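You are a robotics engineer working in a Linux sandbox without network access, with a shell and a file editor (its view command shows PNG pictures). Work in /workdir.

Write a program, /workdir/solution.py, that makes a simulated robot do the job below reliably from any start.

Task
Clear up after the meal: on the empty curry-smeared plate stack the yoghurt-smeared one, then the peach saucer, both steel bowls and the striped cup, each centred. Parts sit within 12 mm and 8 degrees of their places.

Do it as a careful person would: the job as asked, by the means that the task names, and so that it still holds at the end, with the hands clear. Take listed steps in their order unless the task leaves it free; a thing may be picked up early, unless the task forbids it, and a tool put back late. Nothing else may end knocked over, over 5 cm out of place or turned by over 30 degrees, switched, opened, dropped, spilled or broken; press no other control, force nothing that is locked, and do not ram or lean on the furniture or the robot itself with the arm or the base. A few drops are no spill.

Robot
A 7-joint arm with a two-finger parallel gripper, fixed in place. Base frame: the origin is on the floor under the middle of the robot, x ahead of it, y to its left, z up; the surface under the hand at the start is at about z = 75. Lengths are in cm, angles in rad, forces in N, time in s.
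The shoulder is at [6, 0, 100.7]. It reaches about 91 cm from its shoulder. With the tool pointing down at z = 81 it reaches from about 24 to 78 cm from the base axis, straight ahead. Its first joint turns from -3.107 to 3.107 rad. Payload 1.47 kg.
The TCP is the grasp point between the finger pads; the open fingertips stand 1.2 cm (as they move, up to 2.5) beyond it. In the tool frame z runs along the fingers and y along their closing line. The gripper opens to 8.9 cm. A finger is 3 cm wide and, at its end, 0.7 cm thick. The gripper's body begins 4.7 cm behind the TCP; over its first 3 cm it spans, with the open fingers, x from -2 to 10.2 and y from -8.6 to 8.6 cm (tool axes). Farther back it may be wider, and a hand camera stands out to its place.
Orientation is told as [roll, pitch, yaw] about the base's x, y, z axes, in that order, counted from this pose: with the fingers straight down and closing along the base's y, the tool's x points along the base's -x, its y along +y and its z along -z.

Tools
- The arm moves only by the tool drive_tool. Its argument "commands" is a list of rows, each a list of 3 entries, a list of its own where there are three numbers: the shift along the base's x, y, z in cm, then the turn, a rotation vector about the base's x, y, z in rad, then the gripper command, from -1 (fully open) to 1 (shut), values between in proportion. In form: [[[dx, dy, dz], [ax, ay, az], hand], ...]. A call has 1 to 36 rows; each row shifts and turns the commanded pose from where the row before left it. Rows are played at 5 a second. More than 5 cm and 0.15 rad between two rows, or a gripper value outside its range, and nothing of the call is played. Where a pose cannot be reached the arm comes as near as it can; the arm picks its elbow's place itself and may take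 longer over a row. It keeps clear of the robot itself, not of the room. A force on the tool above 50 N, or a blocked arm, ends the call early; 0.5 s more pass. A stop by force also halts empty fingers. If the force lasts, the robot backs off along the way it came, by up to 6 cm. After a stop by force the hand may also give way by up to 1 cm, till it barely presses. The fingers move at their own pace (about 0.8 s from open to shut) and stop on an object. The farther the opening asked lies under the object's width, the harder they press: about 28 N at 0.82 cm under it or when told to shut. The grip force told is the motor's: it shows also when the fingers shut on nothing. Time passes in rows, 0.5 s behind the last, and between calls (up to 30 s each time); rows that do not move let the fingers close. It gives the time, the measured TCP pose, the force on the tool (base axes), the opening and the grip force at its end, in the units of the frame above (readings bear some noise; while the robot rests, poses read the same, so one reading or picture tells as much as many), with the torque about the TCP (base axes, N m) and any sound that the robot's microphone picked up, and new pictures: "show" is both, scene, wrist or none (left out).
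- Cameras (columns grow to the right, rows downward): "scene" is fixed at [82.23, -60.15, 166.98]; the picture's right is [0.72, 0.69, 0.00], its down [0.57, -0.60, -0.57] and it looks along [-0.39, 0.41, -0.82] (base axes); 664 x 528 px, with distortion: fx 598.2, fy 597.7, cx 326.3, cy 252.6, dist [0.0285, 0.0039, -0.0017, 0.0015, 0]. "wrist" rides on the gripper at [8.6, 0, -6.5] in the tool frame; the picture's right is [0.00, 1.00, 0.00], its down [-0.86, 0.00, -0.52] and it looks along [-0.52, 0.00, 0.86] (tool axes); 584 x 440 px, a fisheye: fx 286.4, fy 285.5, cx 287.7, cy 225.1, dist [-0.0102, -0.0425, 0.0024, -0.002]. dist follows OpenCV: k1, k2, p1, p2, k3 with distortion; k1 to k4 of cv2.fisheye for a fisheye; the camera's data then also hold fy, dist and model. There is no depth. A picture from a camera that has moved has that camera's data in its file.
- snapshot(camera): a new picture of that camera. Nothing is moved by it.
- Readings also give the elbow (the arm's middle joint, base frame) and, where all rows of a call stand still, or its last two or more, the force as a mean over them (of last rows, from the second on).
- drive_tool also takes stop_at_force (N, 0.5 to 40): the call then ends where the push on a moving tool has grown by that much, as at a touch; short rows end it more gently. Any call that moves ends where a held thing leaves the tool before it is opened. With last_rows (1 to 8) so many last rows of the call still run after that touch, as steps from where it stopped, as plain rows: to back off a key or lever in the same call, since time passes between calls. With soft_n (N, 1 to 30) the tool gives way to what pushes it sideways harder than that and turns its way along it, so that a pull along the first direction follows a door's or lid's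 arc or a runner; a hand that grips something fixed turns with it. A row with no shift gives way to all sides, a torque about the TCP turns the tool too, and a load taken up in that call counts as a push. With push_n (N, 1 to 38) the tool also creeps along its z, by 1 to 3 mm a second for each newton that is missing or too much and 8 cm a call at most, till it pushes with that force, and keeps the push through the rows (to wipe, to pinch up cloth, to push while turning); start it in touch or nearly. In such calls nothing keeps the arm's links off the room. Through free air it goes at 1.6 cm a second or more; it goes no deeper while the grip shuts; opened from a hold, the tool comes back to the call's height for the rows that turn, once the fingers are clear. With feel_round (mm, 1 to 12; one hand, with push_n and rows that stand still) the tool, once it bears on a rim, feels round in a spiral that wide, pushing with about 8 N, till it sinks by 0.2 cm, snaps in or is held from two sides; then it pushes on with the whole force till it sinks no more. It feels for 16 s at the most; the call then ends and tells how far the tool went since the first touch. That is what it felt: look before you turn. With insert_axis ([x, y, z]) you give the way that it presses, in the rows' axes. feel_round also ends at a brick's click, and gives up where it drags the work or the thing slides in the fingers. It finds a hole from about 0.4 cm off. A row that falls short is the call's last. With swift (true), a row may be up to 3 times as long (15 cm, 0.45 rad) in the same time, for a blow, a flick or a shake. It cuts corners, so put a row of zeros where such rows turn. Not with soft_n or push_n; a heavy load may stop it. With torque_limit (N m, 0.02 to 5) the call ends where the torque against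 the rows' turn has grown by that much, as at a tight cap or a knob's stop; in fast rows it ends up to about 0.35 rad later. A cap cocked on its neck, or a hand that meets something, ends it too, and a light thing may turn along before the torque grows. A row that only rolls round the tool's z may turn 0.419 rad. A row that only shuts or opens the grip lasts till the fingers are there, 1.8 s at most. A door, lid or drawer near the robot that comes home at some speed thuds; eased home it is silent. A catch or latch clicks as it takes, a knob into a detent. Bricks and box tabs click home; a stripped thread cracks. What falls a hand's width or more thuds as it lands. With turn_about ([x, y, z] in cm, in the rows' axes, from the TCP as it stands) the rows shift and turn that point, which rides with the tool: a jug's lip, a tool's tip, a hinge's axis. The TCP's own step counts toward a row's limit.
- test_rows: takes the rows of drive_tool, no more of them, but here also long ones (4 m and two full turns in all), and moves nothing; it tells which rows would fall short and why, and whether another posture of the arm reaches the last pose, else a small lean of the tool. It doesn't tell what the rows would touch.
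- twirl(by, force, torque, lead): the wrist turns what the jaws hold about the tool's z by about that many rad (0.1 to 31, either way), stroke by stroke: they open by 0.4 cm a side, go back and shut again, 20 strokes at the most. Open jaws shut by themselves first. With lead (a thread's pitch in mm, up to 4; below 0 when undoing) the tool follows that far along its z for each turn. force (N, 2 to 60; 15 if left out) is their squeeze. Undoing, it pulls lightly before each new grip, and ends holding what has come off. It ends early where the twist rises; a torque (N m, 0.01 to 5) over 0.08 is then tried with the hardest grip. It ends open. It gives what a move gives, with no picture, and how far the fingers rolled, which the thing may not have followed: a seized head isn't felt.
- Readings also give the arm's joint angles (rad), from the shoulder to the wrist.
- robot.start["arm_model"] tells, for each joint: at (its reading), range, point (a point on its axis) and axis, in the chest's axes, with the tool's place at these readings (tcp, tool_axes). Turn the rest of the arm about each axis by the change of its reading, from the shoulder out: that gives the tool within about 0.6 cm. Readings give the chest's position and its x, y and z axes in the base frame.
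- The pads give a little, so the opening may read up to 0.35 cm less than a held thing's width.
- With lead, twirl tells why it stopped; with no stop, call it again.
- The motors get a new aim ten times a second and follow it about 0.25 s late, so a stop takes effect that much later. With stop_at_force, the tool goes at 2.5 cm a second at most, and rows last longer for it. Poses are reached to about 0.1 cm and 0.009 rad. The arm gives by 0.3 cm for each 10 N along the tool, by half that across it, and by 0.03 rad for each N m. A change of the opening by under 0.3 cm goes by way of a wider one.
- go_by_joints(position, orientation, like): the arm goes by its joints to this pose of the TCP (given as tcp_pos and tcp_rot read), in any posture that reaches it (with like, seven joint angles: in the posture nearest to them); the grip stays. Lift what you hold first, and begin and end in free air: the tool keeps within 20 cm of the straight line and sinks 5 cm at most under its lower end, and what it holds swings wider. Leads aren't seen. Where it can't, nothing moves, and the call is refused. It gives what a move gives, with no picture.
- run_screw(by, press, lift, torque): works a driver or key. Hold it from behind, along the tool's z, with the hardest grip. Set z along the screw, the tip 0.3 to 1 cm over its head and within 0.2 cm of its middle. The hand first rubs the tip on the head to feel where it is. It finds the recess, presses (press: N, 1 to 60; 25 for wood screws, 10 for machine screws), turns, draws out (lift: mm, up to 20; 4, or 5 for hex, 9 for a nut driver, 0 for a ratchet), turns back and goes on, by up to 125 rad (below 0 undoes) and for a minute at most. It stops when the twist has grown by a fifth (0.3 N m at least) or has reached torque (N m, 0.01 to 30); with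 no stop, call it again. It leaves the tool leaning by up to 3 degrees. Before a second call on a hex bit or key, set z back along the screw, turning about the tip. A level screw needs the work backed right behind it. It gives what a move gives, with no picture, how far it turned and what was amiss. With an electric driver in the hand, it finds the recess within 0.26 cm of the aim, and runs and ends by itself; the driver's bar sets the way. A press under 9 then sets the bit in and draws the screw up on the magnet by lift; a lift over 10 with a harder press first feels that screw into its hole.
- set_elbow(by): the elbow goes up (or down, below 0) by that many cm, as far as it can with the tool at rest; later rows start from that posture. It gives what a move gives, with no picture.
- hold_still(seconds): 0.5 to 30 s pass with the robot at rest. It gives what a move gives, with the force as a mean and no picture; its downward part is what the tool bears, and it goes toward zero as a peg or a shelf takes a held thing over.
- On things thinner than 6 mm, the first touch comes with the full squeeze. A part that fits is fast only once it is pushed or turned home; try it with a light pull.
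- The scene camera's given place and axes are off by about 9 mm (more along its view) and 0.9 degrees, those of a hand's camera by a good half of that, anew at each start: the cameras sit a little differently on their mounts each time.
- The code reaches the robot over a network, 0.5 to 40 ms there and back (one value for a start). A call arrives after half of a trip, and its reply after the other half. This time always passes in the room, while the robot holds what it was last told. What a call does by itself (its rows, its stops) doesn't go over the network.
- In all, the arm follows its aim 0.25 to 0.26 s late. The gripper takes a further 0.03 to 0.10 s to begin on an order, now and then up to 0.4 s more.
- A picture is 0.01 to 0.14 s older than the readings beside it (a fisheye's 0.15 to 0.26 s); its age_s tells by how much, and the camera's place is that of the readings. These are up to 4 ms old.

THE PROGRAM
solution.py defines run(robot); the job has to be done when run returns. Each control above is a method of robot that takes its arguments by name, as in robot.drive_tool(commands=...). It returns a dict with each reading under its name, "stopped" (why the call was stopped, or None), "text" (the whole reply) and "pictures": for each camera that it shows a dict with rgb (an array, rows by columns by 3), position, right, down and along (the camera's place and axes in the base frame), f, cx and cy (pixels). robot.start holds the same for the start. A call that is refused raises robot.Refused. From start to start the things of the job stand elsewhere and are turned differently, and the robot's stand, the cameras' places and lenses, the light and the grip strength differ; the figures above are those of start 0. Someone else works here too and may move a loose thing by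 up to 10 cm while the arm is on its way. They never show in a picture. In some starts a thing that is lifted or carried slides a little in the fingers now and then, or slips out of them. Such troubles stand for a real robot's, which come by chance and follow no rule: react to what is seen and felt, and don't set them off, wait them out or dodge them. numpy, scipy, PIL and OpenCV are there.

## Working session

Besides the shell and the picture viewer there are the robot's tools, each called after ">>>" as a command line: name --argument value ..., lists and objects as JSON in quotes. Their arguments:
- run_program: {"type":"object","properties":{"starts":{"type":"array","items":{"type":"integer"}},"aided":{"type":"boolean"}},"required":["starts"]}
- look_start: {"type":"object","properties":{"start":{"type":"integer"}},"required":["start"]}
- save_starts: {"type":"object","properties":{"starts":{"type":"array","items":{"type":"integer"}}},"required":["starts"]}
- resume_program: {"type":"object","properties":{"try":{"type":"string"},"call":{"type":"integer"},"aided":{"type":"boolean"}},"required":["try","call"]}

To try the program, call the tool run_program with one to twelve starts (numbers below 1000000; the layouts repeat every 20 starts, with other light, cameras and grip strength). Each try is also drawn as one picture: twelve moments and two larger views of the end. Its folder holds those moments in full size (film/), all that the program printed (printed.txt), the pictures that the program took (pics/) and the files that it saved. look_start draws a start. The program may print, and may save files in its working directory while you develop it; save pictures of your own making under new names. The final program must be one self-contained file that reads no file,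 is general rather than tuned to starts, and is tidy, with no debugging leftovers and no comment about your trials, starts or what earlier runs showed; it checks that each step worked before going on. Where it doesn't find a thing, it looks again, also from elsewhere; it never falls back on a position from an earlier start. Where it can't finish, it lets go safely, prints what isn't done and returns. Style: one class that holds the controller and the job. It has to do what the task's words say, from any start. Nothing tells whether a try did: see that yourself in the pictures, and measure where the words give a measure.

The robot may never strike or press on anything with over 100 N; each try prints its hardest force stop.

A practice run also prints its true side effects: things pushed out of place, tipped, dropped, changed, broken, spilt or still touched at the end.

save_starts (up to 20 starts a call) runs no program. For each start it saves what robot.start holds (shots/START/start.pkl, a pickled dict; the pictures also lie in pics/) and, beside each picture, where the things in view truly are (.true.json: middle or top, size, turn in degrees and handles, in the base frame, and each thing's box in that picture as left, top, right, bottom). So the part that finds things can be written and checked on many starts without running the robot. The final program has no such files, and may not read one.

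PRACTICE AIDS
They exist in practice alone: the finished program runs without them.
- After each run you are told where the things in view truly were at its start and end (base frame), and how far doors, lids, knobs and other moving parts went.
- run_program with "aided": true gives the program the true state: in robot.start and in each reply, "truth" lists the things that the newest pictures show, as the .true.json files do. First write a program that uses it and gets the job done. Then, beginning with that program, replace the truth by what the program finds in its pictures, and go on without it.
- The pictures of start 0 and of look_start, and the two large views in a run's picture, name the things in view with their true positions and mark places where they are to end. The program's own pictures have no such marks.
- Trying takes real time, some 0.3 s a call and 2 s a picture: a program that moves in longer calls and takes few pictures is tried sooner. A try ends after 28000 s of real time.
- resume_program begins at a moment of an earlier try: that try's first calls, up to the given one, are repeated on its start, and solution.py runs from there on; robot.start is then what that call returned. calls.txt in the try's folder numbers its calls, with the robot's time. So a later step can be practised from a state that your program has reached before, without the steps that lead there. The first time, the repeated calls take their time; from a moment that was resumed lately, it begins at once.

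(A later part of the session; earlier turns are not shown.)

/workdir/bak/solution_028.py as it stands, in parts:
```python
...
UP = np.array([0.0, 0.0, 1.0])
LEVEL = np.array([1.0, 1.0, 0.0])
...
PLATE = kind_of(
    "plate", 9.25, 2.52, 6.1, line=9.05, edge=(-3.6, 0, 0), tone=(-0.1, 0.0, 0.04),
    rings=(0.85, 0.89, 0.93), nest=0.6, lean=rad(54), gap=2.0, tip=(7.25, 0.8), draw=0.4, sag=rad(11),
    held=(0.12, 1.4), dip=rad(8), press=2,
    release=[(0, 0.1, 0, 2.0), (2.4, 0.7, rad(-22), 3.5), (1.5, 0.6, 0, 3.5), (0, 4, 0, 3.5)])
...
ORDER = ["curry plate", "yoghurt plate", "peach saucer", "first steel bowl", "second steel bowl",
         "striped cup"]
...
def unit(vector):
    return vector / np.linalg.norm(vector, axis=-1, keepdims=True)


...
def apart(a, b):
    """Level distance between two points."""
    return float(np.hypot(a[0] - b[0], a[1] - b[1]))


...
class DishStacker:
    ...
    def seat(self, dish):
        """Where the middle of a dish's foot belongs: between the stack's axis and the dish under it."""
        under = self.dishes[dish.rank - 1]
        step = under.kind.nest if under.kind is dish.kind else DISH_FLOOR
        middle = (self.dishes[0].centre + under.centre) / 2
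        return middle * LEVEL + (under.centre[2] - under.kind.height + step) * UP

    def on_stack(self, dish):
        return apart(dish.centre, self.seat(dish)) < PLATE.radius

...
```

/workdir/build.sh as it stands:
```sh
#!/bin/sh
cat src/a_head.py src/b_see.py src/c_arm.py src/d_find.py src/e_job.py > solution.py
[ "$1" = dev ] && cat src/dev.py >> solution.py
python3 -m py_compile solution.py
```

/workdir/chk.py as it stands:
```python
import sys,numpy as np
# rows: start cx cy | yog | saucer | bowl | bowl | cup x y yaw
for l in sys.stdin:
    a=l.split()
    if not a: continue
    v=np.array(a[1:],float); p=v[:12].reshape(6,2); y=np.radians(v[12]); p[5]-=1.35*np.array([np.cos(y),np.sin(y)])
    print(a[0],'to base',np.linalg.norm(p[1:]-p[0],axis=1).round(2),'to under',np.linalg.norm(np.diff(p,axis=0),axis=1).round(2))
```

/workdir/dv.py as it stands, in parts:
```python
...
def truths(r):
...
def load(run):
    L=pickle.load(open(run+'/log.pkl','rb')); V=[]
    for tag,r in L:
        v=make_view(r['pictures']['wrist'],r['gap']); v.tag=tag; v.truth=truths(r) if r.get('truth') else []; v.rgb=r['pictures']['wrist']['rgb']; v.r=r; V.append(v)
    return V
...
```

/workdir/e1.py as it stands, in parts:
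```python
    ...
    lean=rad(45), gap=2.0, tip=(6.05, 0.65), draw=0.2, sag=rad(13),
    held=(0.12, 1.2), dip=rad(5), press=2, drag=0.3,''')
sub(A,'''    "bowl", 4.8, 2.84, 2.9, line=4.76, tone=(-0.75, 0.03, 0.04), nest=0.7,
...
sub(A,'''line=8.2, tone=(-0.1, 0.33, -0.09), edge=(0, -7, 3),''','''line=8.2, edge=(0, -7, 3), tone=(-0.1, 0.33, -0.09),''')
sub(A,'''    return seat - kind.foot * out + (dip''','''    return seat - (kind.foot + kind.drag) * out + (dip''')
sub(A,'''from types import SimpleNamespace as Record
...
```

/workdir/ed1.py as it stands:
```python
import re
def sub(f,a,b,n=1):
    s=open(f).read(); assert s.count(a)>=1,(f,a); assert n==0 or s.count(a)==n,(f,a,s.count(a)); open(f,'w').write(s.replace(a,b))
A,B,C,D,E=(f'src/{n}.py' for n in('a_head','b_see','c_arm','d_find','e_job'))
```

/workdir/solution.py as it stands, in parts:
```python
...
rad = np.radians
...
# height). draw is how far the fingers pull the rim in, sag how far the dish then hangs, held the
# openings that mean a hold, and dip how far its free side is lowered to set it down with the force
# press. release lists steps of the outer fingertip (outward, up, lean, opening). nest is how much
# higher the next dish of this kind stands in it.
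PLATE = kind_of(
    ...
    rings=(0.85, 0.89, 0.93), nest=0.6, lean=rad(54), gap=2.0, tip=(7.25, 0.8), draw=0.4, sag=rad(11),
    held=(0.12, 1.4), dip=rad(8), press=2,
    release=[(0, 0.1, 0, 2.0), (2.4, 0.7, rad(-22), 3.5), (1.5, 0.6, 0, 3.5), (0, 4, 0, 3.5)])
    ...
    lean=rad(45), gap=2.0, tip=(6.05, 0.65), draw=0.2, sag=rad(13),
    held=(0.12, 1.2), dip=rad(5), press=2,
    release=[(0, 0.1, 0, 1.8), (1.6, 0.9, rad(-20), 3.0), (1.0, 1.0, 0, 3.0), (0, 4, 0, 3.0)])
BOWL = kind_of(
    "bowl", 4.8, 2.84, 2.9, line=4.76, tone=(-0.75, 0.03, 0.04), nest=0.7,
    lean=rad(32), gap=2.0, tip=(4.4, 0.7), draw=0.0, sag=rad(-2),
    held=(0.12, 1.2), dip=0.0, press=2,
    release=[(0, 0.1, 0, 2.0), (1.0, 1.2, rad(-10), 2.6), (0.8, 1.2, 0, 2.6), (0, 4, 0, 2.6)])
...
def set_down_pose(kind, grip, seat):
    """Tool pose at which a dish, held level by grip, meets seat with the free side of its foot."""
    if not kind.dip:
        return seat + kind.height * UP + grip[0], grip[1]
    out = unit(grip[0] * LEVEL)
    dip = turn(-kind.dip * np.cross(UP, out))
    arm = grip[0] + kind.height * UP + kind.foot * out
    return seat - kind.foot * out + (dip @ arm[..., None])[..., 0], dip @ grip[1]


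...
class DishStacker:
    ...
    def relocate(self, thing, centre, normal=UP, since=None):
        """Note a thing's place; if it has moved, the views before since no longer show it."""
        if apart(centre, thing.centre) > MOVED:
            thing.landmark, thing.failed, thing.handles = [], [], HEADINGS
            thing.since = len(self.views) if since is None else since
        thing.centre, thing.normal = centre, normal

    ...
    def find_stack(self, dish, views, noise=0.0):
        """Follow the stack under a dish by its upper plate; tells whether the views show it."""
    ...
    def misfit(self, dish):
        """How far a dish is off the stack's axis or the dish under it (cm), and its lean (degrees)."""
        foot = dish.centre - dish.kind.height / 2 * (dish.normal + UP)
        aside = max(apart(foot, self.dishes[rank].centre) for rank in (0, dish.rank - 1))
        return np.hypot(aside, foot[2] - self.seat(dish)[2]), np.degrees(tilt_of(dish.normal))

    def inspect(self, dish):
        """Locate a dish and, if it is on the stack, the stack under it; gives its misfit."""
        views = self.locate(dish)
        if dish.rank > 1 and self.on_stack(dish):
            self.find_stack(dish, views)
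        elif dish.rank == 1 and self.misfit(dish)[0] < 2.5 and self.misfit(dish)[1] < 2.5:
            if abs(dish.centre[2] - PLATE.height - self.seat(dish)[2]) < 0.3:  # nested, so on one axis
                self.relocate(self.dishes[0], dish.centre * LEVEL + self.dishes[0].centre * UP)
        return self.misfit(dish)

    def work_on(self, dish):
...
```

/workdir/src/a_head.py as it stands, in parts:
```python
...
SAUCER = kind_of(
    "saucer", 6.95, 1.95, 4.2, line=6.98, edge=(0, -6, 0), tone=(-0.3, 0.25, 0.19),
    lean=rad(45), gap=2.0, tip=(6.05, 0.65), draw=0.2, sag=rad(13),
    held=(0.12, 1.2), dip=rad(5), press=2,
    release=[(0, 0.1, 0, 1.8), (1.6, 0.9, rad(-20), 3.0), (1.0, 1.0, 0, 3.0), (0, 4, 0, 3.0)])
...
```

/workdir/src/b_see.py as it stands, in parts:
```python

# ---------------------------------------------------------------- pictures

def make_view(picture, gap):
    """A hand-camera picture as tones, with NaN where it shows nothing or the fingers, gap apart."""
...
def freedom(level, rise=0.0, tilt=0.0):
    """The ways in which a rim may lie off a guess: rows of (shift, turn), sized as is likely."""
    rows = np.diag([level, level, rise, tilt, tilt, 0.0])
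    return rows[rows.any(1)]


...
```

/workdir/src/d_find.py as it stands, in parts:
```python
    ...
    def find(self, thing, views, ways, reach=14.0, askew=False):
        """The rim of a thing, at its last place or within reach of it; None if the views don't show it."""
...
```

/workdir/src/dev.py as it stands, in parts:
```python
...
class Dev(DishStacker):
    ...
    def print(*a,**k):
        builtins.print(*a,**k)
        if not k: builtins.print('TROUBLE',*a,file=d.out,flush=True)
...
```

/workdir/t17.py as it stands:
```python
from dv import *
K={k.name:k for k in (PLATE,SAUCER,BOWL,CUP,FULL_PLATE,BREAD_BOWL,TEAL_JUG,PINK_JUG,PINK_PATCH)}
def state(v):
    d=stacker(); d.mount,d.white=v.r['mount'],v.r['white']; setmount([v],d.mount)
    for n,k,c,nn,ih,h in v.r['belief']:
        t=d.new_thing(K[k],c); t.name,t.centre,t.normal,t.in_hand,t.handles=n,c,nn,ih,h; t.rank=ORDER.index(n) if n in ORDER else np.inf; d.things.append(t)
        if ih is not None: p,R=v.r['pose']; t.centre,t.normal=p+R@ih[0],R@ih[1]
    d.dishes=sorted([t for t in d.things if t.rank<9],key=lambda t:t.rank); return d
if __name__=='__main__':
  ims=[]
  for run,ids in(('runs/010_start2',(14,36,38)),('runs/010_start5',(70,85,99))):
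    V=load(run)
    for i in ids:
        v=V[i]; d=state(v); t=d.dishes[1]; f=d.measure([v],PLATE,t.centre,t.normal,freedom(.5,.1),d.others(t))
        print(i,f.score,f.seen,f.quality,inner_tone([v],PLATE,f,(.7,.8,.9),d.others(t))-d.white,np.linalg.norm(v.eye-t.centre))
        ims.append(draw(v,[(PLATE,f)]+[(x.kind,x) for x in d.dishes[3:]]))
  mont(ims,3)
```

View /workdir/runs/029_start308/film.png

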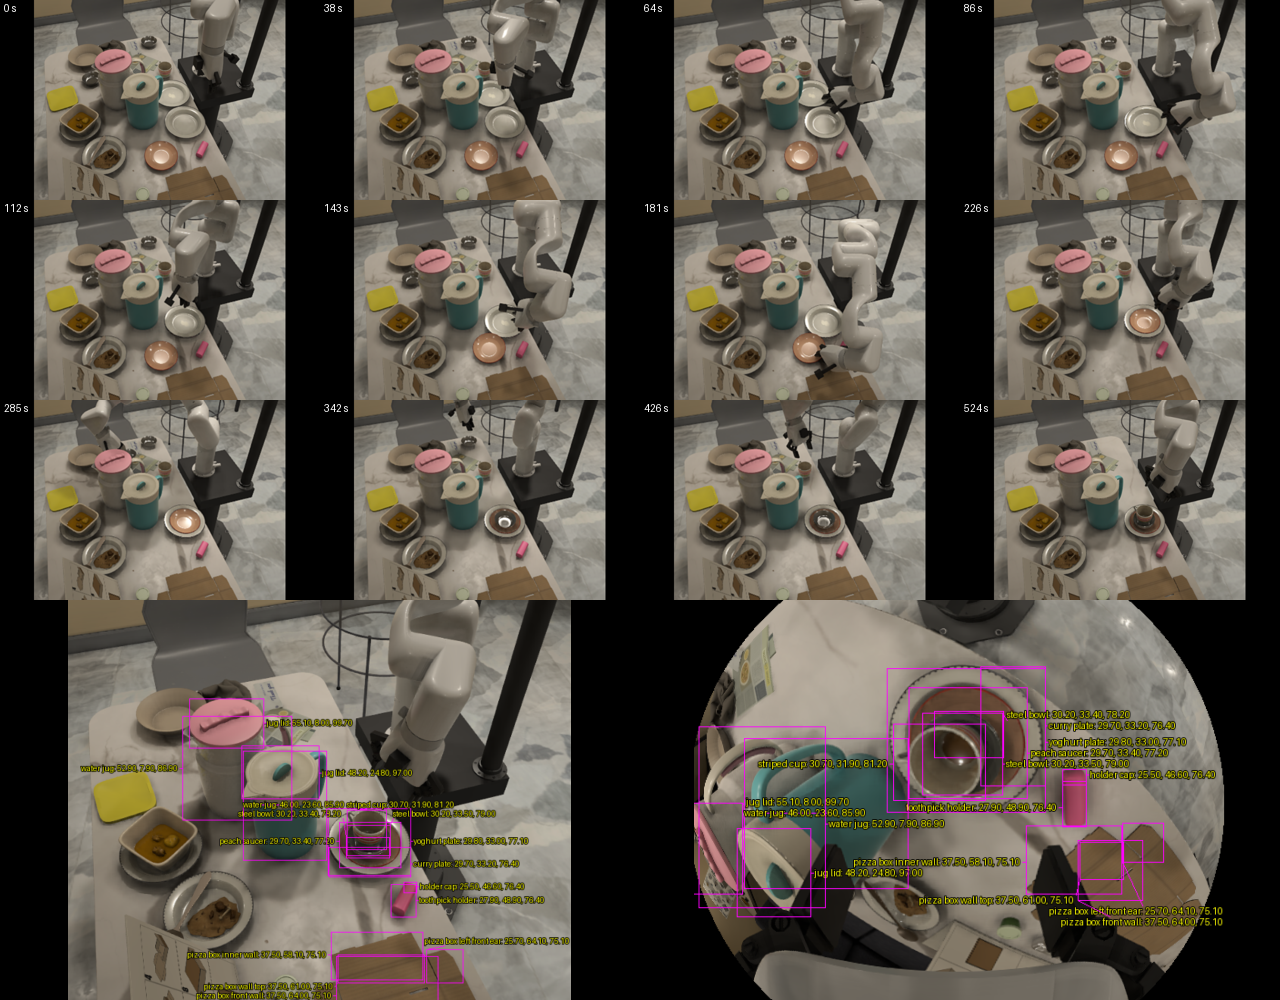

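>>> run_program --starts '[310,311,312,313,314,315]'

```text
start 310: the program ran to its end; ended at 376 s after 213 calls; force stops 0; side effects: none; picture: runs/030_start310/film.png
truly, at the start (base frame, cm): curry plate middle [29.6, 38.3, 76.4], turned -50.0 degrees; yoghurt plate middle [29.6, 19.5, 76.4], turned -15.0 degrees; peach saucer middle [45.7, 50.8, 76.1], turned -92.0 degrees; steel bowl middle [28.4, -21.9, 76.5], turned -91.0 degrees; steel bowl middle [57.4, -2.8, 76.5], turned -88.0 degrees; striped cup middle [28.4, 2.6, 78.4], turned -80.0 degrees; jug lid middle [48.2, 29.8, 97.0], turned 28.0 degrees; water jug middle [46.0, 28.6, 85.9], turned 28.0 degrees; holder cap middle [25.5, 51.6, 76.4], turned -49.0 degrees; toothpick holder middle [27.9, 53.9, 76.4], turned -46.0 degrees; jug lid middle [55.1, 13.0, 99.7], turned 2.0 degrees; pizza box inner wall middle [37.5, 63.1, 75.1], turned to -0.0 degrees (shut 90.0, open 0.0); water jug middle [52.9, 12.9, 86.9], turned 2.0 degrees; pizza box wall top middle [37.5, 66.0, 75.1], turned to -0.0 degrees (shut 90.0, open 0.0); pizza box left front ear middle [25.7, 69.1, 75.1], turned to -0.0 degrees (shut 90.0, open 0.0); pizza box front wall middle [37.5, 69.0, 75.1], turned to -0.0 degrees (shut 90.0, open 0.0)
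truly, at the end (base frame, cm): yoghurt plate middle [29.7, 38.2, 77.1], turned -14.0 degrees; peach saucer middle [29.5, 38.2, 77.2], turned -105.0 degrees; steel bowl middle [29.2, 37.9, 78.8], turned -55.0 degrees; steel bowl middle [29.2, 37.9, 78.2], turned 103.0 degrees; striped cup middle [30.5, 37.3, 81.1], turned -35.0 degrees; jug lid middle [48.2, 29.8, 97.0], turned 28.0 degrees; water jug middle [46.0, 28.6, 85.9], turned 28.0 degrees; holder cap middle [25.5, 51.6, 76.4], turned -49.0 degrees; toothpick holder middle [27.9, 53.9, 76.4], turned -46.0 degrees; jug lid middle [55.1, 13.0, 99.7], turned 2.0 degrees; water jug middle [52.9, 12.9, 86.9], turned 2.0 degrees; pizza box inner wall middle [37.5, 63.1, 75.1], turned to -0.0 degrees (shut 90.0, open 0.0); pizza box wall top middle [37.5, 66.0, 75.1], turned to -0.0 degrees (shut 90.0, open 0.0); chicken scrap middle [63.0, 46.8, 76.5], turned -117.0 degrees; pizza box left front ear middle [25.7, 69.1, 75.1], turned to -0.0 degrees (shut 90.0, open 0.0); pizza box front wall middle [37.5, 69.0, 75.1], turned to -0.0 degrees (shut 90.0, open 0.0)
truly, parts that move: pizza box inner wall turns from 90 (shut) to 0 (open) degrees: -0 at the start, -0 to -0 on the way, -0 at the end; pizza box wall top turns from 90 (shut) to 0 (open) degrees: -0 at the start, -0 to -0 on the way, -0 at the end; pizza box left front ear turns from 90 (shut) to 0 (open) degrees: -0 at the start, -0 to -0 on the way, -0 at the end; pizza box front wall turns from 90 (shut) to 0 (open) degrees: -0 at the start, -0 to -0 on the way, -0 at the end; pizza box right front ear turns from 90 (shut) to 0 (open) degrees: -0 at the start, -0 to -0 on the way, -0 at the end; pizza box left side turns from 90 (shut) to 0 (open) degrees: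 0 at the start, 0 to 0 on the way, 0 at the end
peach saucer: the peach saucer has been moved
All dishes are stacked on the curry plate.

start 311: the program ran to its end; ended at 355 s after 209 calls; force stops 0; side effects: none; picture: runs/030_start311/film.png
truly, at the start (base frame, cm): curry plate middle [58.6, 2.6, 76.4], turned -95.0 degrees; yoghurt plate middle [45.4, -10.6, 76.4], turned -60.0 degrees; peach saucer middle [79.6, 0.5, 76.1], turned -126.0 degrees; steel bowl middle [14.6, -39.9, 76.5], turned -134.0 degrees; steel bowl middle [49.6, -48.7, 76.5], turned -135.0 degrees; striped cup middle [32.5, -21.8, 78.4], turned -125.0 degrees; paper scrap middle [30.3, -29.9, 75.1], its own corners [[32.8, -27.7, 75.0], [27.4, -28.1, 75.0], [27.7, -32.1, 75.0], [33.2, -31.7, 75.0]], 100% lying open; newspaper sheet middle [31.3, -39.9, 75.1], its own corners [[40.3, -30.6, 75.1], [23.9, -29.2, 75.2], [22.2, -49.1, 75.0], [38.6, -50.5, 75.3]], 100% lying open; jug lid middle [58.8, -33.3, 99.7], turned -43.0 degrees; plastic wrapper middle [20.2, -48.5, 75.2], its own corners [[22.9, -41.4, 75.5], [13.3, -51.4, 75.2], [17.5, -55.5, 75.0], [27.2, -45.5, 75.2]], 100% lying open; water jug middle [57.1, -31.8, 86.9], turned -43.0 degrees; bread cloth middle [28.5, -57.6, 76.1], its own corners [[34.6, -54.0, 75.2], [27.6, -48.5, 75.6], [25.0, -64.7, 70.5], [37.2, -56.7, 75.8]], 31% lying open; jug lid middle [65.8, -16.6, 97.0], turned -17.0 degrees; water jug middle [63.4, -15.8, 85.9], turned -17.0 degrees
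truly, at the end (base frame, cm): curry plate middle [58.7, 2.5, 76.4], turned -95.0 degrees; yoghurt plate middle [58.7, 2.5, 77.1], turned -60.0 degrees; peach saucer middle [58.6, 3.0, 77.3], turned -126.0 degrees; steel bowl middle [59.1, 2.0, 78.9], turned -69.0 degrees; steel bowl middle [59.1, 2.0, 78.2], turned 71.0 degrees; striped cup middle [58.9, 1.1, 81.3], turned -95.0 degrees; jug lid middle [65.8, -16.6, 97.0], turned -17.0 degrees; holder cap middle [65.1, 15.0, 76.4], turned -94.0 degrees; water jug middle [63.4, -15.8, 85.9], turned -17.0 degrees; toothpick holder middle [68.4, 14.9, 76.4], turned -91.0 degrees; pizza box inner wall middle [81.7, 14.6, 75.1], turned to -0.0 degrees (shut 90.0, open 0.0); pizza box wall top middle [83.8, 16.6, 75.1], turned to -0.0 degrees (shut 90.0, open 0.0); pizza box left front ear middle [77.6, 27.2, 75.1], turned to -0.0 degrees (shut 90.0, open 0.0); pizza box front wall middle [85.9, 18.8, 75.1], turned to -0.0 degrees (shut 90.0, open 0.0); jug lid middle [58.8, -33.3, 99.7], turned -43.0 degrees; water jug middle [57.1, -31.8, 86.9], turned -43.0 degrees
truly, parts that move: pizza box left front ear turns from 90 (shut) to 0 (open) degrees: -0 at the start, -0 to -0 on the way, -0 at the end; pizza box inner wall turns from 90 (shut) to 0 (open) degrees: -0 at the start, -0 to -0 on the way, -0 at the end; pizza box wall top turns from 90 (shut) to 0 (open) degrees: -0 at the start, -0 to -0 on the way, -0 at the end; pizza box front wall turns from 90 (shut) to 0 (open) degrees: -0 at the start, -0 to -0 on the way, -0 at the end; pizza box right front ear turns from 90 (shut) to 0 (open) degrees: -0 at the start, -0 to -0 on the way, -0 at the end; pizza box left side turns from 90 (shut) to 0 (open) degrees: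 0 at the start, 0 to 0 on the way, 0 at the end
All dishes are stacked on the curry plate.

start 312: the program ran to its end; ended at 373 s after 212 calls; force stops 0; side effects: none; picture: runs/030_start312/film.png
truly, at the start (base frame, cm): curry plate middle [55.1, -0.9, 76.4], turned -95.0 degrees; yoghurt plate middle [41.8, -14.2, 76.4], turned -60.0 degrees; peach saucer middle [76.4, -4.2, 76.1], turned -140.0 degrees; steel bowl middle [9.8, -44.0, 76.5], turned -143.0 degrees; steel bowl middle [48.2, -53.6, 76.5], turned -26.0 degrees; striped cup middle [28.1, -24.5, 78.4], turned -127.0 degrees; jug lid middle [55.2, -36.8, 99.7], turned -43.0 degrees; paper scrap middle [26.7, -33.4, 75.1], its own corners [[29.3, -31.2, 75.0], [23.8, -31.7, 75.0], [24.2, -35.7, 75.0], [29.6, -35.2, 75.0]], 100% lying open; water jug middle [53.6, -35.3, 86.9], turned -43.0 degrees; newspaper sheet middle [27.7, -43.4, 75.1], its own corners [[36.8, -34.1, 75.1], [20.4, -32.8, 75.2], [18.7, -52.7, 75.0], [35.1, -54.1, 75.3]], 100% lying open; jug lid middle [62.2, -20.1, 97.0], turned -17.0 degrees; water jug middle [59.8, -19.4, 85.9], turned -17.0 degrees; plastic wrapper middle [16.7, -52.0, 75.2], its own corners [[19.4, -44.9, 75.5], [9.7, -55.0, 75.2], [14.0, -59.1, 75.0], [23.7, -49.1, 75.2]], 100% lying open; bread cloth middle [25.0, -61.1, 76.1], its own corners [[31.1, -57.5, 75.2], [24.0, -52.0, 75.6], [21.5, -68.3, 70.5], [33.6, -60.3, 75.8]], 31% lying open
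truly, at the end (base frame, cm): curry plate middle [55.1, -0.9, 76.4], turned -95.0 degrees; yoghurt plate middle [55.1, -0.9, 76.9], turned -73.0 degrees; peach saucer middle [55.3, -0.7, 77.1], turned -139.0 degrees; steel bowl middle [55.1, -1.2, 78.8], turned -86.0 degrees; steel bowl middle [55.1, -1.2, 78.0], turned 153.0 degrees; striped cup middle [54.7, -2.4, 81.1], turned -97.0 degrees; jug lid middle [62.2, -20.1, 97.0], turned -17.0 degrees; water jug middle [59.8, -19.4, 85.9], turned -17.0 degrees; holder cap middle [61.5, 11.4, 76.4], turned -94.0 degrees; toothpick holder middle [64.9, 11.4, 76.4], turned -91.0 degrees; jug lid middle [55.2, -36.8, 99.7], turned -43.0 degrees; pizza box inner wall middle [78.2, 11.0, 75.1], turned to -0.0 degrees (shut 90.0, open 0.0); water jug middle [53.6, -35.3, 86.9], turned -43.0 degrees; pizza box wall top middle [80.3, 13.1, 75.1], turned to -0.0 degrees (shut 90.0, open 0.0); chicken scrap middle [84.7, -18.5, 76.5], turned -162.0 degrees; pizza box front wall middle [82.4, 15.2, 75.1], turned to -0.0 degrees (shut 90.0, open 0.0)
truly, parts that move: pizza box inner wall turns from 90 (shut) to 0 (open) degrees: -0 at the start, -0 to -0 on the way, -0 at the end; pizza box left front ear turns from 90 (shut) to 0 (open) degrees: -0 at the start, -0 to -0 on the way, -0 at the end; pizza box wall top turns from 90 (shut) to 0 (open) degrees: -0 at the start, -0 to -0 on the way, -0 at the end; pizza box front wall turns from 90 (shut) to 0 (open) degrees: -0 at the start, -0 to -0 on the way, -0 at the end; pizza box right front ear turns from 90 (shut) to 0 (open) degrees: -0 at the start, -0 to -0 on the way, -0 at the end; pizza box left side turns from 90 (shut) to 0 (open) degrees: 0 at the start, 0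 to 0 on the way, 0 at the end
peach saucer: the peach saucer has been moved
All dishes are stacked on the curry plate.

start 313: the program ran to its end; ended at 346 s after 196 calls; force stops 0; side effects: none; picture: runs/030_start313/film.png
truly, at the start (base frame, cm): curry plate middle [58.6, -4.5, 76.4], turned -95.0 degrees; yoghurt plate middle [45.4, -17.7, 76.4], turned -60.0 degrees; peach saucer middle [76.7, -7.2, 76.1], turned -135.0 degrees; steel bowl middle [14.4, -48.1, 76.5], turned -131.0 degrees; steel bowl middle [47.8, -54.7, 76.5], turned 43.0 degrees; striped cup middle [32.5, -28.9, 78.4], turned -125.0 degrees; jug lid middle [65.8, -23.7, 97.0], turned -17.0 degrees; jug lid middle [58.8, -40.4, 99.7], turned -43.0 degrees; water jug middle [63.3, -22.9, 85.9], turned -17.0 degrees; water jug middle [57.1, -38.9, 86.9], turned -43.0 degrees; paper scrap middle [30.3, -37.0, 75.1], its own corners [[32.8, -34.8, 75.0], [27.4, -35.2, 75.0], [27.7, -39.2, 75.0], [33.2, -38.7, 75.0]], 100% lying open; newspaper sheet middle [31.3, -46.9, 75.1], its own corners [[40.3, -37.7, 75.1], [23.9, -36.3, 75.2], [22.2, -56.2, 75.0], [38.6, -57.6, 75.3]], 100% lying open; holder cap middle [65.1, 7.9, 76.4], turned -94.0 degrees
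truly, at the end (base frame, cm): curry plate middle [58.6, -4.5, 76.4], turned -95.0 degrees; yoghurt plate middle [58.6, -4.5, 76.9], turned -73.0 degrees; peach saucer middle [58.5, -4.3, 77.1], turned -138.0 degrees; steel bowl middle [58.5, -4.6, 78.6], turned -96.0 degrees; steel bowl middle [58.5, -4.6, 78.0], turned -96.0 degrees; striped cup middle [58.4, -5.8, 80.9], turned -94.0 degrees; jug lid middle [65.8, -23.7, 97.0], turned -17.0 degrees; water jug middle [63.3, -22.9, 85.9], turned -17.0 degrees; holder cap middle [65.1, 7.9, 76.4], turned -94.0 degrees; toothpick holder middle [68.4, 7.8, 76.4], turned -91.0 degrees; jug lid middle [58.8, -40.4, 99.7], turned -43.0 degrees; water jug middle [57.1, -38.9, 86.9], turned -43.0 degrees; pizza box inner wall middle [81.7, 7.5, 75.1], turned to -0.0 degrees (shut 90.0, open 0.0); pizza box wall top middle [83.8, 9.6, 75.1], turned to -0.0 degrees (shut 90.0, open 0.0); chicken scrap middle [88.3, -22.1, 76.5], turned -162.0 degrees; pizza box front wall middle [85.9, 11.7, 75.1], turned to -0.0 degrees (shut 90.0, open 0.0)
truly, parts that move: pizza box left front ear turns from 90 (shut) to 0 (open) degrees: -0 at the start, -0 to -0 on the way, -0 at the end; pizza box inner wall turns from 90 (shut) to 0 (open) degrees: -0 at the start, -0 to -0 on the way, -0 at the end; pizza box wall top turns from 90 (shut) to 0 (open) degrees: -0 at the start, -0 to -0 on the way, -0 at the end; pizza box front wall turns from 90 (shut) to 0 (open) degrees: -0 at the start, -0 to -0 on the way, -0 at the end; pizza box right front ear turns from 90 (shut) to 0 (open) degrees: -0 at the start, -0 to -0 on the way, -0 at the end; pizza box left side turns from 90 (shut) to 0 (open) degrees: 0 at the start, 0 to 0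 on the way, 0 at the end
All dishes are stacked on the curry plate.

start 314: the program ran to its end; ended at 352 s after 210 calls; force stops 0; side effects: none; picture: runs/030_start314/film.png
truly, at the start (base frame, cm): curry plate middle [29.6, 33.3, 76.4], turned -50.0 degrees; yoghurt plate middle [29.6, 14.5, 76.4], turned -15.0 degrees; peach saucer middle [44.0, 45.7, 76.1], turned -83.0 degrees; steel bowl middle [28.4, -30.0, 76.5], turned -78.0 degrees; steel bowl middle [59.1, -8.1, 76.5], turned -98.0 degrees; striped cup middle [28.4, -2.4, 78.4], turned -80.0 degrees; jug lid middle [48.2, 24.8, 97.0], turned 28.0 degrees; holder cap middle [25.5, 46.6, 76.4], turned -49.0 degrees; toothpick holder middle [27.9, 48.9, 76.4], turned -46.0 degrees; water jug middle [46.0, 23.6, 85.9], turned 28.0 degrees; pizza box inner wall middle [37.5, 58.1, 75.1], turned to -0.0 degrees (shut 90.0, open 0.0); pizza box left front ear middle [25.7, 64.1, 75.1], turned to -0.0 degrees (shut 90.0, open 0.0); pizza box wall top middle [37.5, 61.0, 75.1], turned to -0.0 degrees (shut 90.0, open 0.0); jug lid middle [55.1, 8.0, 99.7], turned 2.0 degrees
truly, at the end (base frame, cm): curry plate middle [29.6, 33.3, 76.4], turned -50.0 degrees; yoghurt plate middle [29.6, 33.2, 77.1], turned -13.0 degrees; peach saucer middle [29.5, 33.6, 77.2], turned -81.0 degrees; steel bowl middle [30.1, 33.2, 78.8], turned -36.0 degrees; steel bowl middle [30.1, 33.2, 78.2], turned 99.0 degrees; striped cup middle [29.9, 34.5, 81.1], turned 85.0 degrees; jug lid middle [48.2, 24.8, 97.0], turned 28.0 degrees; holder cap middle [25.5, 46.6, 76.4], turned -49.0 degrees; toothpick holder middle [27.9, 48.9, 76.4], turned -46.0 degrees; water jug middle [46.0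, 23.6, 85.9], turned 28.0 degrees; pizza box inner wall middle [37.5, 58.1, 75.1], turned to -0.0 degrees (shut 90.0, open 0.0); pizza box wall top middle [37.5, 61.0, 75.1], turned to -0.0 degrees (shut 90.0, open 0.0); pizza box left front ear middle [25.7, 64.1, 75.1], turned to -0.0 degrees (shut 90.0, open 0.0); pizza box front wall middle [37.5, 64.0, 75.1], turned to -0.0 degrees (shut 90.0, open 0.0); jug lid middle [55.1, 8.0, 99.7], turned 2.0 degrees; water jug middle [52.9, 7.9, 86.9], turned 2.0 degrees
truly, parts that move: pizza box inner wall turns from 90 (shut) to 0 (open) degrees: -0 at the start, -0 to -0 on the way, -0 at the end; pizza box left front ear turns from 90 (shut) to 0 (open) degrees: -0 at the start, -0 to -0 on the way, -0 at the end; pizza box wall top turns from 90 (shut) to 0 (open) degrees: -0 at the start, -0 to -0 on the way, -0 at the end; pizza box front wall turns from 90 (shut) to 0 (open) degrees: -0 at the start, -0 to -0 on the way, -0 at the end; pizza box right front ear turns from 90 (shut) to 0 (open) degrees: -0 at the start, -0 to -0 on the way, -0 at the end; pizza box left side turns from 90 (shut) to 0 (open) degrees: 0 at the start, 0 to 0 on the way, 0 at the end
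All dishes are stacked on the curry plate.

start 315: the program ran to its end; ended at 336 s after 195 calls; force stops 0; side effects: none; picture: runs/030_start315/film.png
truly, at the start (base frame, cm): curry plate middle [48.0, -0.9, 76.4], turned -95.0 degrees; yoghurt plate middle [34.8, -14.2, 76.4], turned -60.0 degrees; peach saucer middle [67.8, -2.5, 76.1], turned -129.0 degrees; steel bowl middle [3.0, -44.1, 76.5], turned -132.0 degrees; steel bowl middle [37.2, -47.5, 76.5], turned -132.0 degrees; striped cup middle [22.2, -25.1, 78.4], turned -132.0 degrees; holder cap middle [54.5, 11.4, 76.4], turned -94.0 degrees; jug lid middle [55.2, -20.1, 97.0], turned -17.0 degrees; toothpick holder middle [57.8, 11.4, 76.4], turned -91.0 degrees; water jug middle [52.7, -19.4, 85.9], turned -17.0 degrees
truly, at the end (base frame, cm): curry plate middle [48.0, -1.1, 76.4], turned -95.0 degrees; yoghurt plate middle [48.0, -1.1, 77.1], turned -60.0 degrees; peach saucer middle [48.1, -0.7, 77.3], turned -128.0 degrees; steel bowl middle [47.8, -1.3, 78.8], turned -82.0 degrees; steel bowl middle [47.8, -1.3, 78.2], turned 75.0 degrees; striped cup middle [47.7, -2.4, 81.1], turned -102.0 degrees; jug lid middle [55.2, -20.1, 97.0], turned -17.0 degrees; water jug middle [52.7, -19.4, 85.9], turned -17.0 degrees; holder cap middle [54.5, 11.4, 76.4], turned -94.0 degrees; toothpick holder middle [57.8, 11.4, 76.4], turned -91.0 degrees; jug lid middle [48.2, -36.8, 99.7], turned -43.0 degrees; water jug middle [46.5, -35.3, 86.9], turned -43.0 degrees; pizza box inner wall middle [71.1, 11.0, 75.1], turned to -0.0 degrees (shut 90.0, open 0.0); pizza box wall top middle [73.2, 13.1, 75.1], turned to -0.0 degrees (shut 90.0, open 0.0); chicken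 scrap middle [77.7, -18.5, 76.5], turned -162.0 degrees; pizza box left front ear middle [67.0, 23.6, 75.1], turned to -0.0 degrees (shut 90.0, open 0.0)
truly, parts that move: pizza box inner wall turns from 90 (shut) to 0 (open) degrees: -0 at the start, -0 to -0 on the way, -0 at the end; pizza box wall top turns from 90 (shut) to 0 (open) degrees: -0 at the start, -0 to -0 on the way, -0 at the end; pizza box left front ear turns from 90 (shut) to 0 (open) degrees: -0 at the start, -0 to -0 on the way, -0 at the end; pizza box front wall turns from 90 (shut) to 0 (open) degrees: -0 at the start, -0 to -0 on the way, -0 at the end; pizza box right front ear turns from 90 (shut) to 0 (open) degrees: -0 at the start, -0 to -0 on the way, -0 at the end; pizza box left side turns from 90 (shut) to 0 (open) degrees: 0 at the start, 0 to 0 on the way, 0 at the end; pizza box right side turns from 90 (shut) to 0 (open) degrees: 0 at the start, 0 to 0 on the way, 0 at the end
All dishes are stacked on the curry plate.
```

```bash
cd /workdir; python3 chk.py <<'E'
310 29.6 38.3 29.7 38.2 29.5 38.2 29.2 37.9 29.2 37.9 30.5 37.3 -35
311 58.7 2.5 58.7 2.5 58.6 3.0 59.1 2.0 59.1 2.0 58.9 1.1 -95
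312 55.1 -0.9 55.1 -0.9 55.3 -0.7 55.1 -1.2 55.1 -1.2 54.7 -2.4 -97
313 58.6 -4.5 58.6 -4.5 58.5 -4.3 58.5 -4.6 58.5 -4.6 58.4 -5.8 -94
314 29.6 33.3 29.6 33.2 29.5 33.6 30.1 33.2 30.1 33.2 29.9 34.5 85
315 48.0 -1.1 48.0 -1.1 48.1 -0.7 47.8 -1.3 47.8 -1.3 47.7 -2.4 -102
E
cat > w8.py <<'E'
from t17 import *
import collections
Q=collections.defaultdict(list)
for run in sorted(glob.glob('runs/02[01678]_start*')):
    L=pickle.load(open(run+'/log.pkl','rb'))
    for i,(tag,r) in enumerate(L[:-2]):
        if not (tag.startswith('hand') and L[i+1][0]=='look'+tag[4:]): continue
        v=Record(r=r,given=(np.zeros(3),np.eye(3))); d=state(v); t=[x for x in d.dishes if x.name==tag[5:]][0]
        if not d.on_stack(t): continue
        p,R=r['pose']; out=unit((p-t.centre)*LEVEL) if t.kind.tip else unit(R[:,0]*LEVEL); side=np.cross(UP,out)*np.sign(np.cross(UP,out)@R[:,0] if t.kind.tip else 1)
        T0=truths(r); T1=truths(L[i+2][1]); seat=d.seat(t)
        def get(T,x): 
            c=[y for y in T if y.kind is x.kind and apart(y.centre,seat)<3 and (x.kind is not PLATE or y.name==x.name)]
            if not c: return None
            c.sort(key=lambda y:y.centre[2]); return c[0 if x.rank==3 else -1].centre
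        a=get(T1,t); u=d.dishes[t.rank-1]; u0,u1=get(T0,u),get(T1,u); b=get(T1,d.dishes[min(1,t.rank-1)])
        if a is None or u0 is None or u1 is None or b is None: continue
        f=lambda e:[e@out,e@side]
        Q[t.name].append(f(a-seat)+f(a-b)+f(a-u1)+f(u1-u0)+f(u.centre-u0))
print('dish-seat | dish-base | dish-under | under moved | under belief err   (out, toward camera)')
for k in ORDER[1:]:
    a=np.array(Q[k]); print(k,len(a)); print('  mean',a.mean(0)); print('  sd  ',a.std(0)); print('  max ',abs(a).max(0))
E
python3 w8.py
```

```text
310 to base [0.14 0.14 0.57 0.57 0.31] to under [0.14 0.2  0.42 0.   0.26]
311 to base [0.   0.51 0.64 0.64 0.32] to under [0.   0.51 1.12 0.   0.45]
312 to base [0.   0.28 0.3  0.3  0.28] to under [0.   0.28 0.54 0.   0.27]
313 to base [0.   0.22 0.14 0.14 0.12] to under [0.   0.22 0.3  0.   0.15]
314 to base [0.1  0.32 0.51 0.51 0.23] to under [0.1  0.41 0.72 0.   0.32]
315 to base [0.   0.41 0.28 0.28 0.03] to under [0.   0.41 0.67 0.   0.29]
dish-seat | dish-base | dish-under | under moved | under belief err   (out, toward camera)
yoghurt plate 30
  mean [-0.07  0.04  0.05 -0.01  0.05 -0.01 -0.14 -0.01 -0.03 -0.06]
  sd   [0.18 0.16 0.15 0.09 0.15 0.09 0.08 0.04 0.16 0.14]
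  max  [0.5  0.46 0.7  0.19 0.7  0.19 0.29 0.1  0.4  0.28]
peach saucer 30
  mean [ 0.26 -0.04  0.34 -0.02  0.34 -0.02 -0.07  0.   -0.01  0.03]
  sd   [0.19 0.16 0.11 0.15 0.11 0.15 0.09 0.07 0.17 0.13]
  max  [0.6  0.36 0.5  0.35 0.5  0.35 0.25 0.17 0.45 0.27]
first steel bowl 30
  mean [ 0.05 -0.01  0.14  0.1  -0.09 -0.11  0.09 -0.02 -0.01 -0.  ]
  sd   [0.24 0.1  0.31 0.17 0.24 0.21 0.12 0.06 0.11 0.13]
  max  [0.58 0.31 0.61 0.42 0.85 0.57 0.4  0.2  0.23 0.31]
second steel bowl 30
  mean [-0.07  0.04  0.07  0.1   0.25  0.01 -0.4   0.02  0.01  0.03]
  sd   [0.31 0.14 0.34 0.23 0.18 0.07 0.21 0.1  0.1  0.11]
  max  [0.64 0.37 0.88 0.5  0.53 0.22 0.7  0.28 0.16 0.19]
striped cup 37
  mean [ 0.01 -0.01 -0.02 -0.06  0.02  0.05 -0.   -0.   -0.03  0.03]
  sd   [0.35 0.11 0.45 0.25 0.38 0.2  0.06 0.02 0.15 0.14]
  max  [0.82 0.4  1.19 0.82 0.94 0.52 0.2  0.07 0.4  0.33]
```

```bash
cd /workdir && cat > w9.py <<'E'
from t17 import *
A=[]
for run in sorted(glob.glob('runs/02[678]_start*')):
    L=pickle.load(open(run+'/log.pkl','rb')); i=0
    while i<len(L)-2:
        i+=1
        if not (L[i][0].startswith('look') and 'bowl' in L[i][0] and L[i+1][0]==L[i][0]): continue
        V=[]
        for tag,r in L[i:i+2]:
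            v=make_view(r['pictures']['wrist'],r['gap']); v.r=r; v.truth=truths(r); V.append(v)
        i+=1
        state(V[0]); d=state(V[1]); t=[x for x in d.dishes if x.name==tag[5:]][0]
        if not d.on_stack(t): continue
        s=d.dishes[2]; f=d.find(s,V,freedom(.5,.1)); p=d.find(d.dishes[1],V,freedom(.5,.1))
        tr=[x for x in V[1].truth if x.kind is SAUCER][0]; tp=[x for x in V[1].truth if x.name=='yoghurt plate']
        if f is None or not tp: print(run,i,'none'); continue
        A.append((f.quality,apart(f.centre,tr.centre),apart(s.centre,tr.centre),apart(f.centre-p.centre,tr.centre-tp[0].centre),apart(s.centre-d.dishes[1].centre,tr.centre-tp[0].centre)))
A=np.array(A); print(len(A)); print('quality, err new, err old, rel err new, rel err old'); print(np.percentile(A,[0,50,90,100],axis=0))
E
python3 w9.py
```

```text
58
quality, err new, err old, rel err new, rel err old
[[0.66 0.   0.04 0.02 0.02]
 [0.82 0.12 0.18 0.09 0.2 ]
 [0.89 0.2  0.34 0.2  0.39]
 [0.91 0.29 0.57 0.28 0.42]]
```

```bash
cd /workdir && cat > e18.py <<'E'
from ed1 import *
sub(A,'''# openings that mean a hold, and dip how far its free side is lowered to set it down with the force
# press. release lists steps of the outer fingertip (outward, up, lean, opening). nest is how much
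# higher the next dish of this kind stands in it.''','''# openings that mean a hold, and dip how far its free side is lowered to set it down with the force
# press. release lists steps of the outer fingertip (outward, up, lean, opening), and drag is how
# far the dish follows it. nest is how much higher the next dish of this kind stands in it.''')
sub(A,"held=(0.12, 1.4), dip=rad(8), press=2,","held=(0.12, 1.4), dip=rad(8), press=2, drag=0.0,")
sub(A,"held=(0.12, 1.2), dip=rad(5), press=2,","held=(0.12, 1.2), dip=rad(5), press=2, drag=0.3,")
sub(A,"return seat - kind.foot * out + (dip","return seat - (kind.foot + kind.drag) * out + (dip")
sub(E,'''        """How far a dish is off the stack's axis or the dish under it (cm), and its lean (degrees)."""
        foot = dish.centre - dish.kind.height / 2 * (dish.normal + UP)
        aside = max(apart(foot, self.dishes[rank].centre) for rank in (0, dish.rank - 1))
''','''        """How far a dish is off the stack's axis or the dishes that bear it (cm), and its lean (degrees)."""
        foot = dish.centre - dish.kind.height / 2 * (dish.normal + UP)
        lower = self.dishes[:dish.rank]
        bearers = [lower[0], lower[-1]] + [other for other in lower if other.kind is not dish.kind][-1:]
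        aside = max(apart(foot, other.centre) for other in bearers)
''')
sub(E,'''            self.find_stack(dish, views)
        elif''','''            self.find_stack(dish, views)
            saucer = self.dishes[2]
            rim = self.find(saucer, views, freedom(0.5, 0.1)) if dish.kind is BOWL else None
            if rim:  # setting a bowl down may shift it on the plate
                self.relocate(saucer, rim.centre * LEVEL + saucer.centre * UP, saucer.normal)
        elif''')
E
python3 e18.py && sh build.sh && awk 'length>110' solution.py; sh build.sh dev
```

```text
(no output)
```

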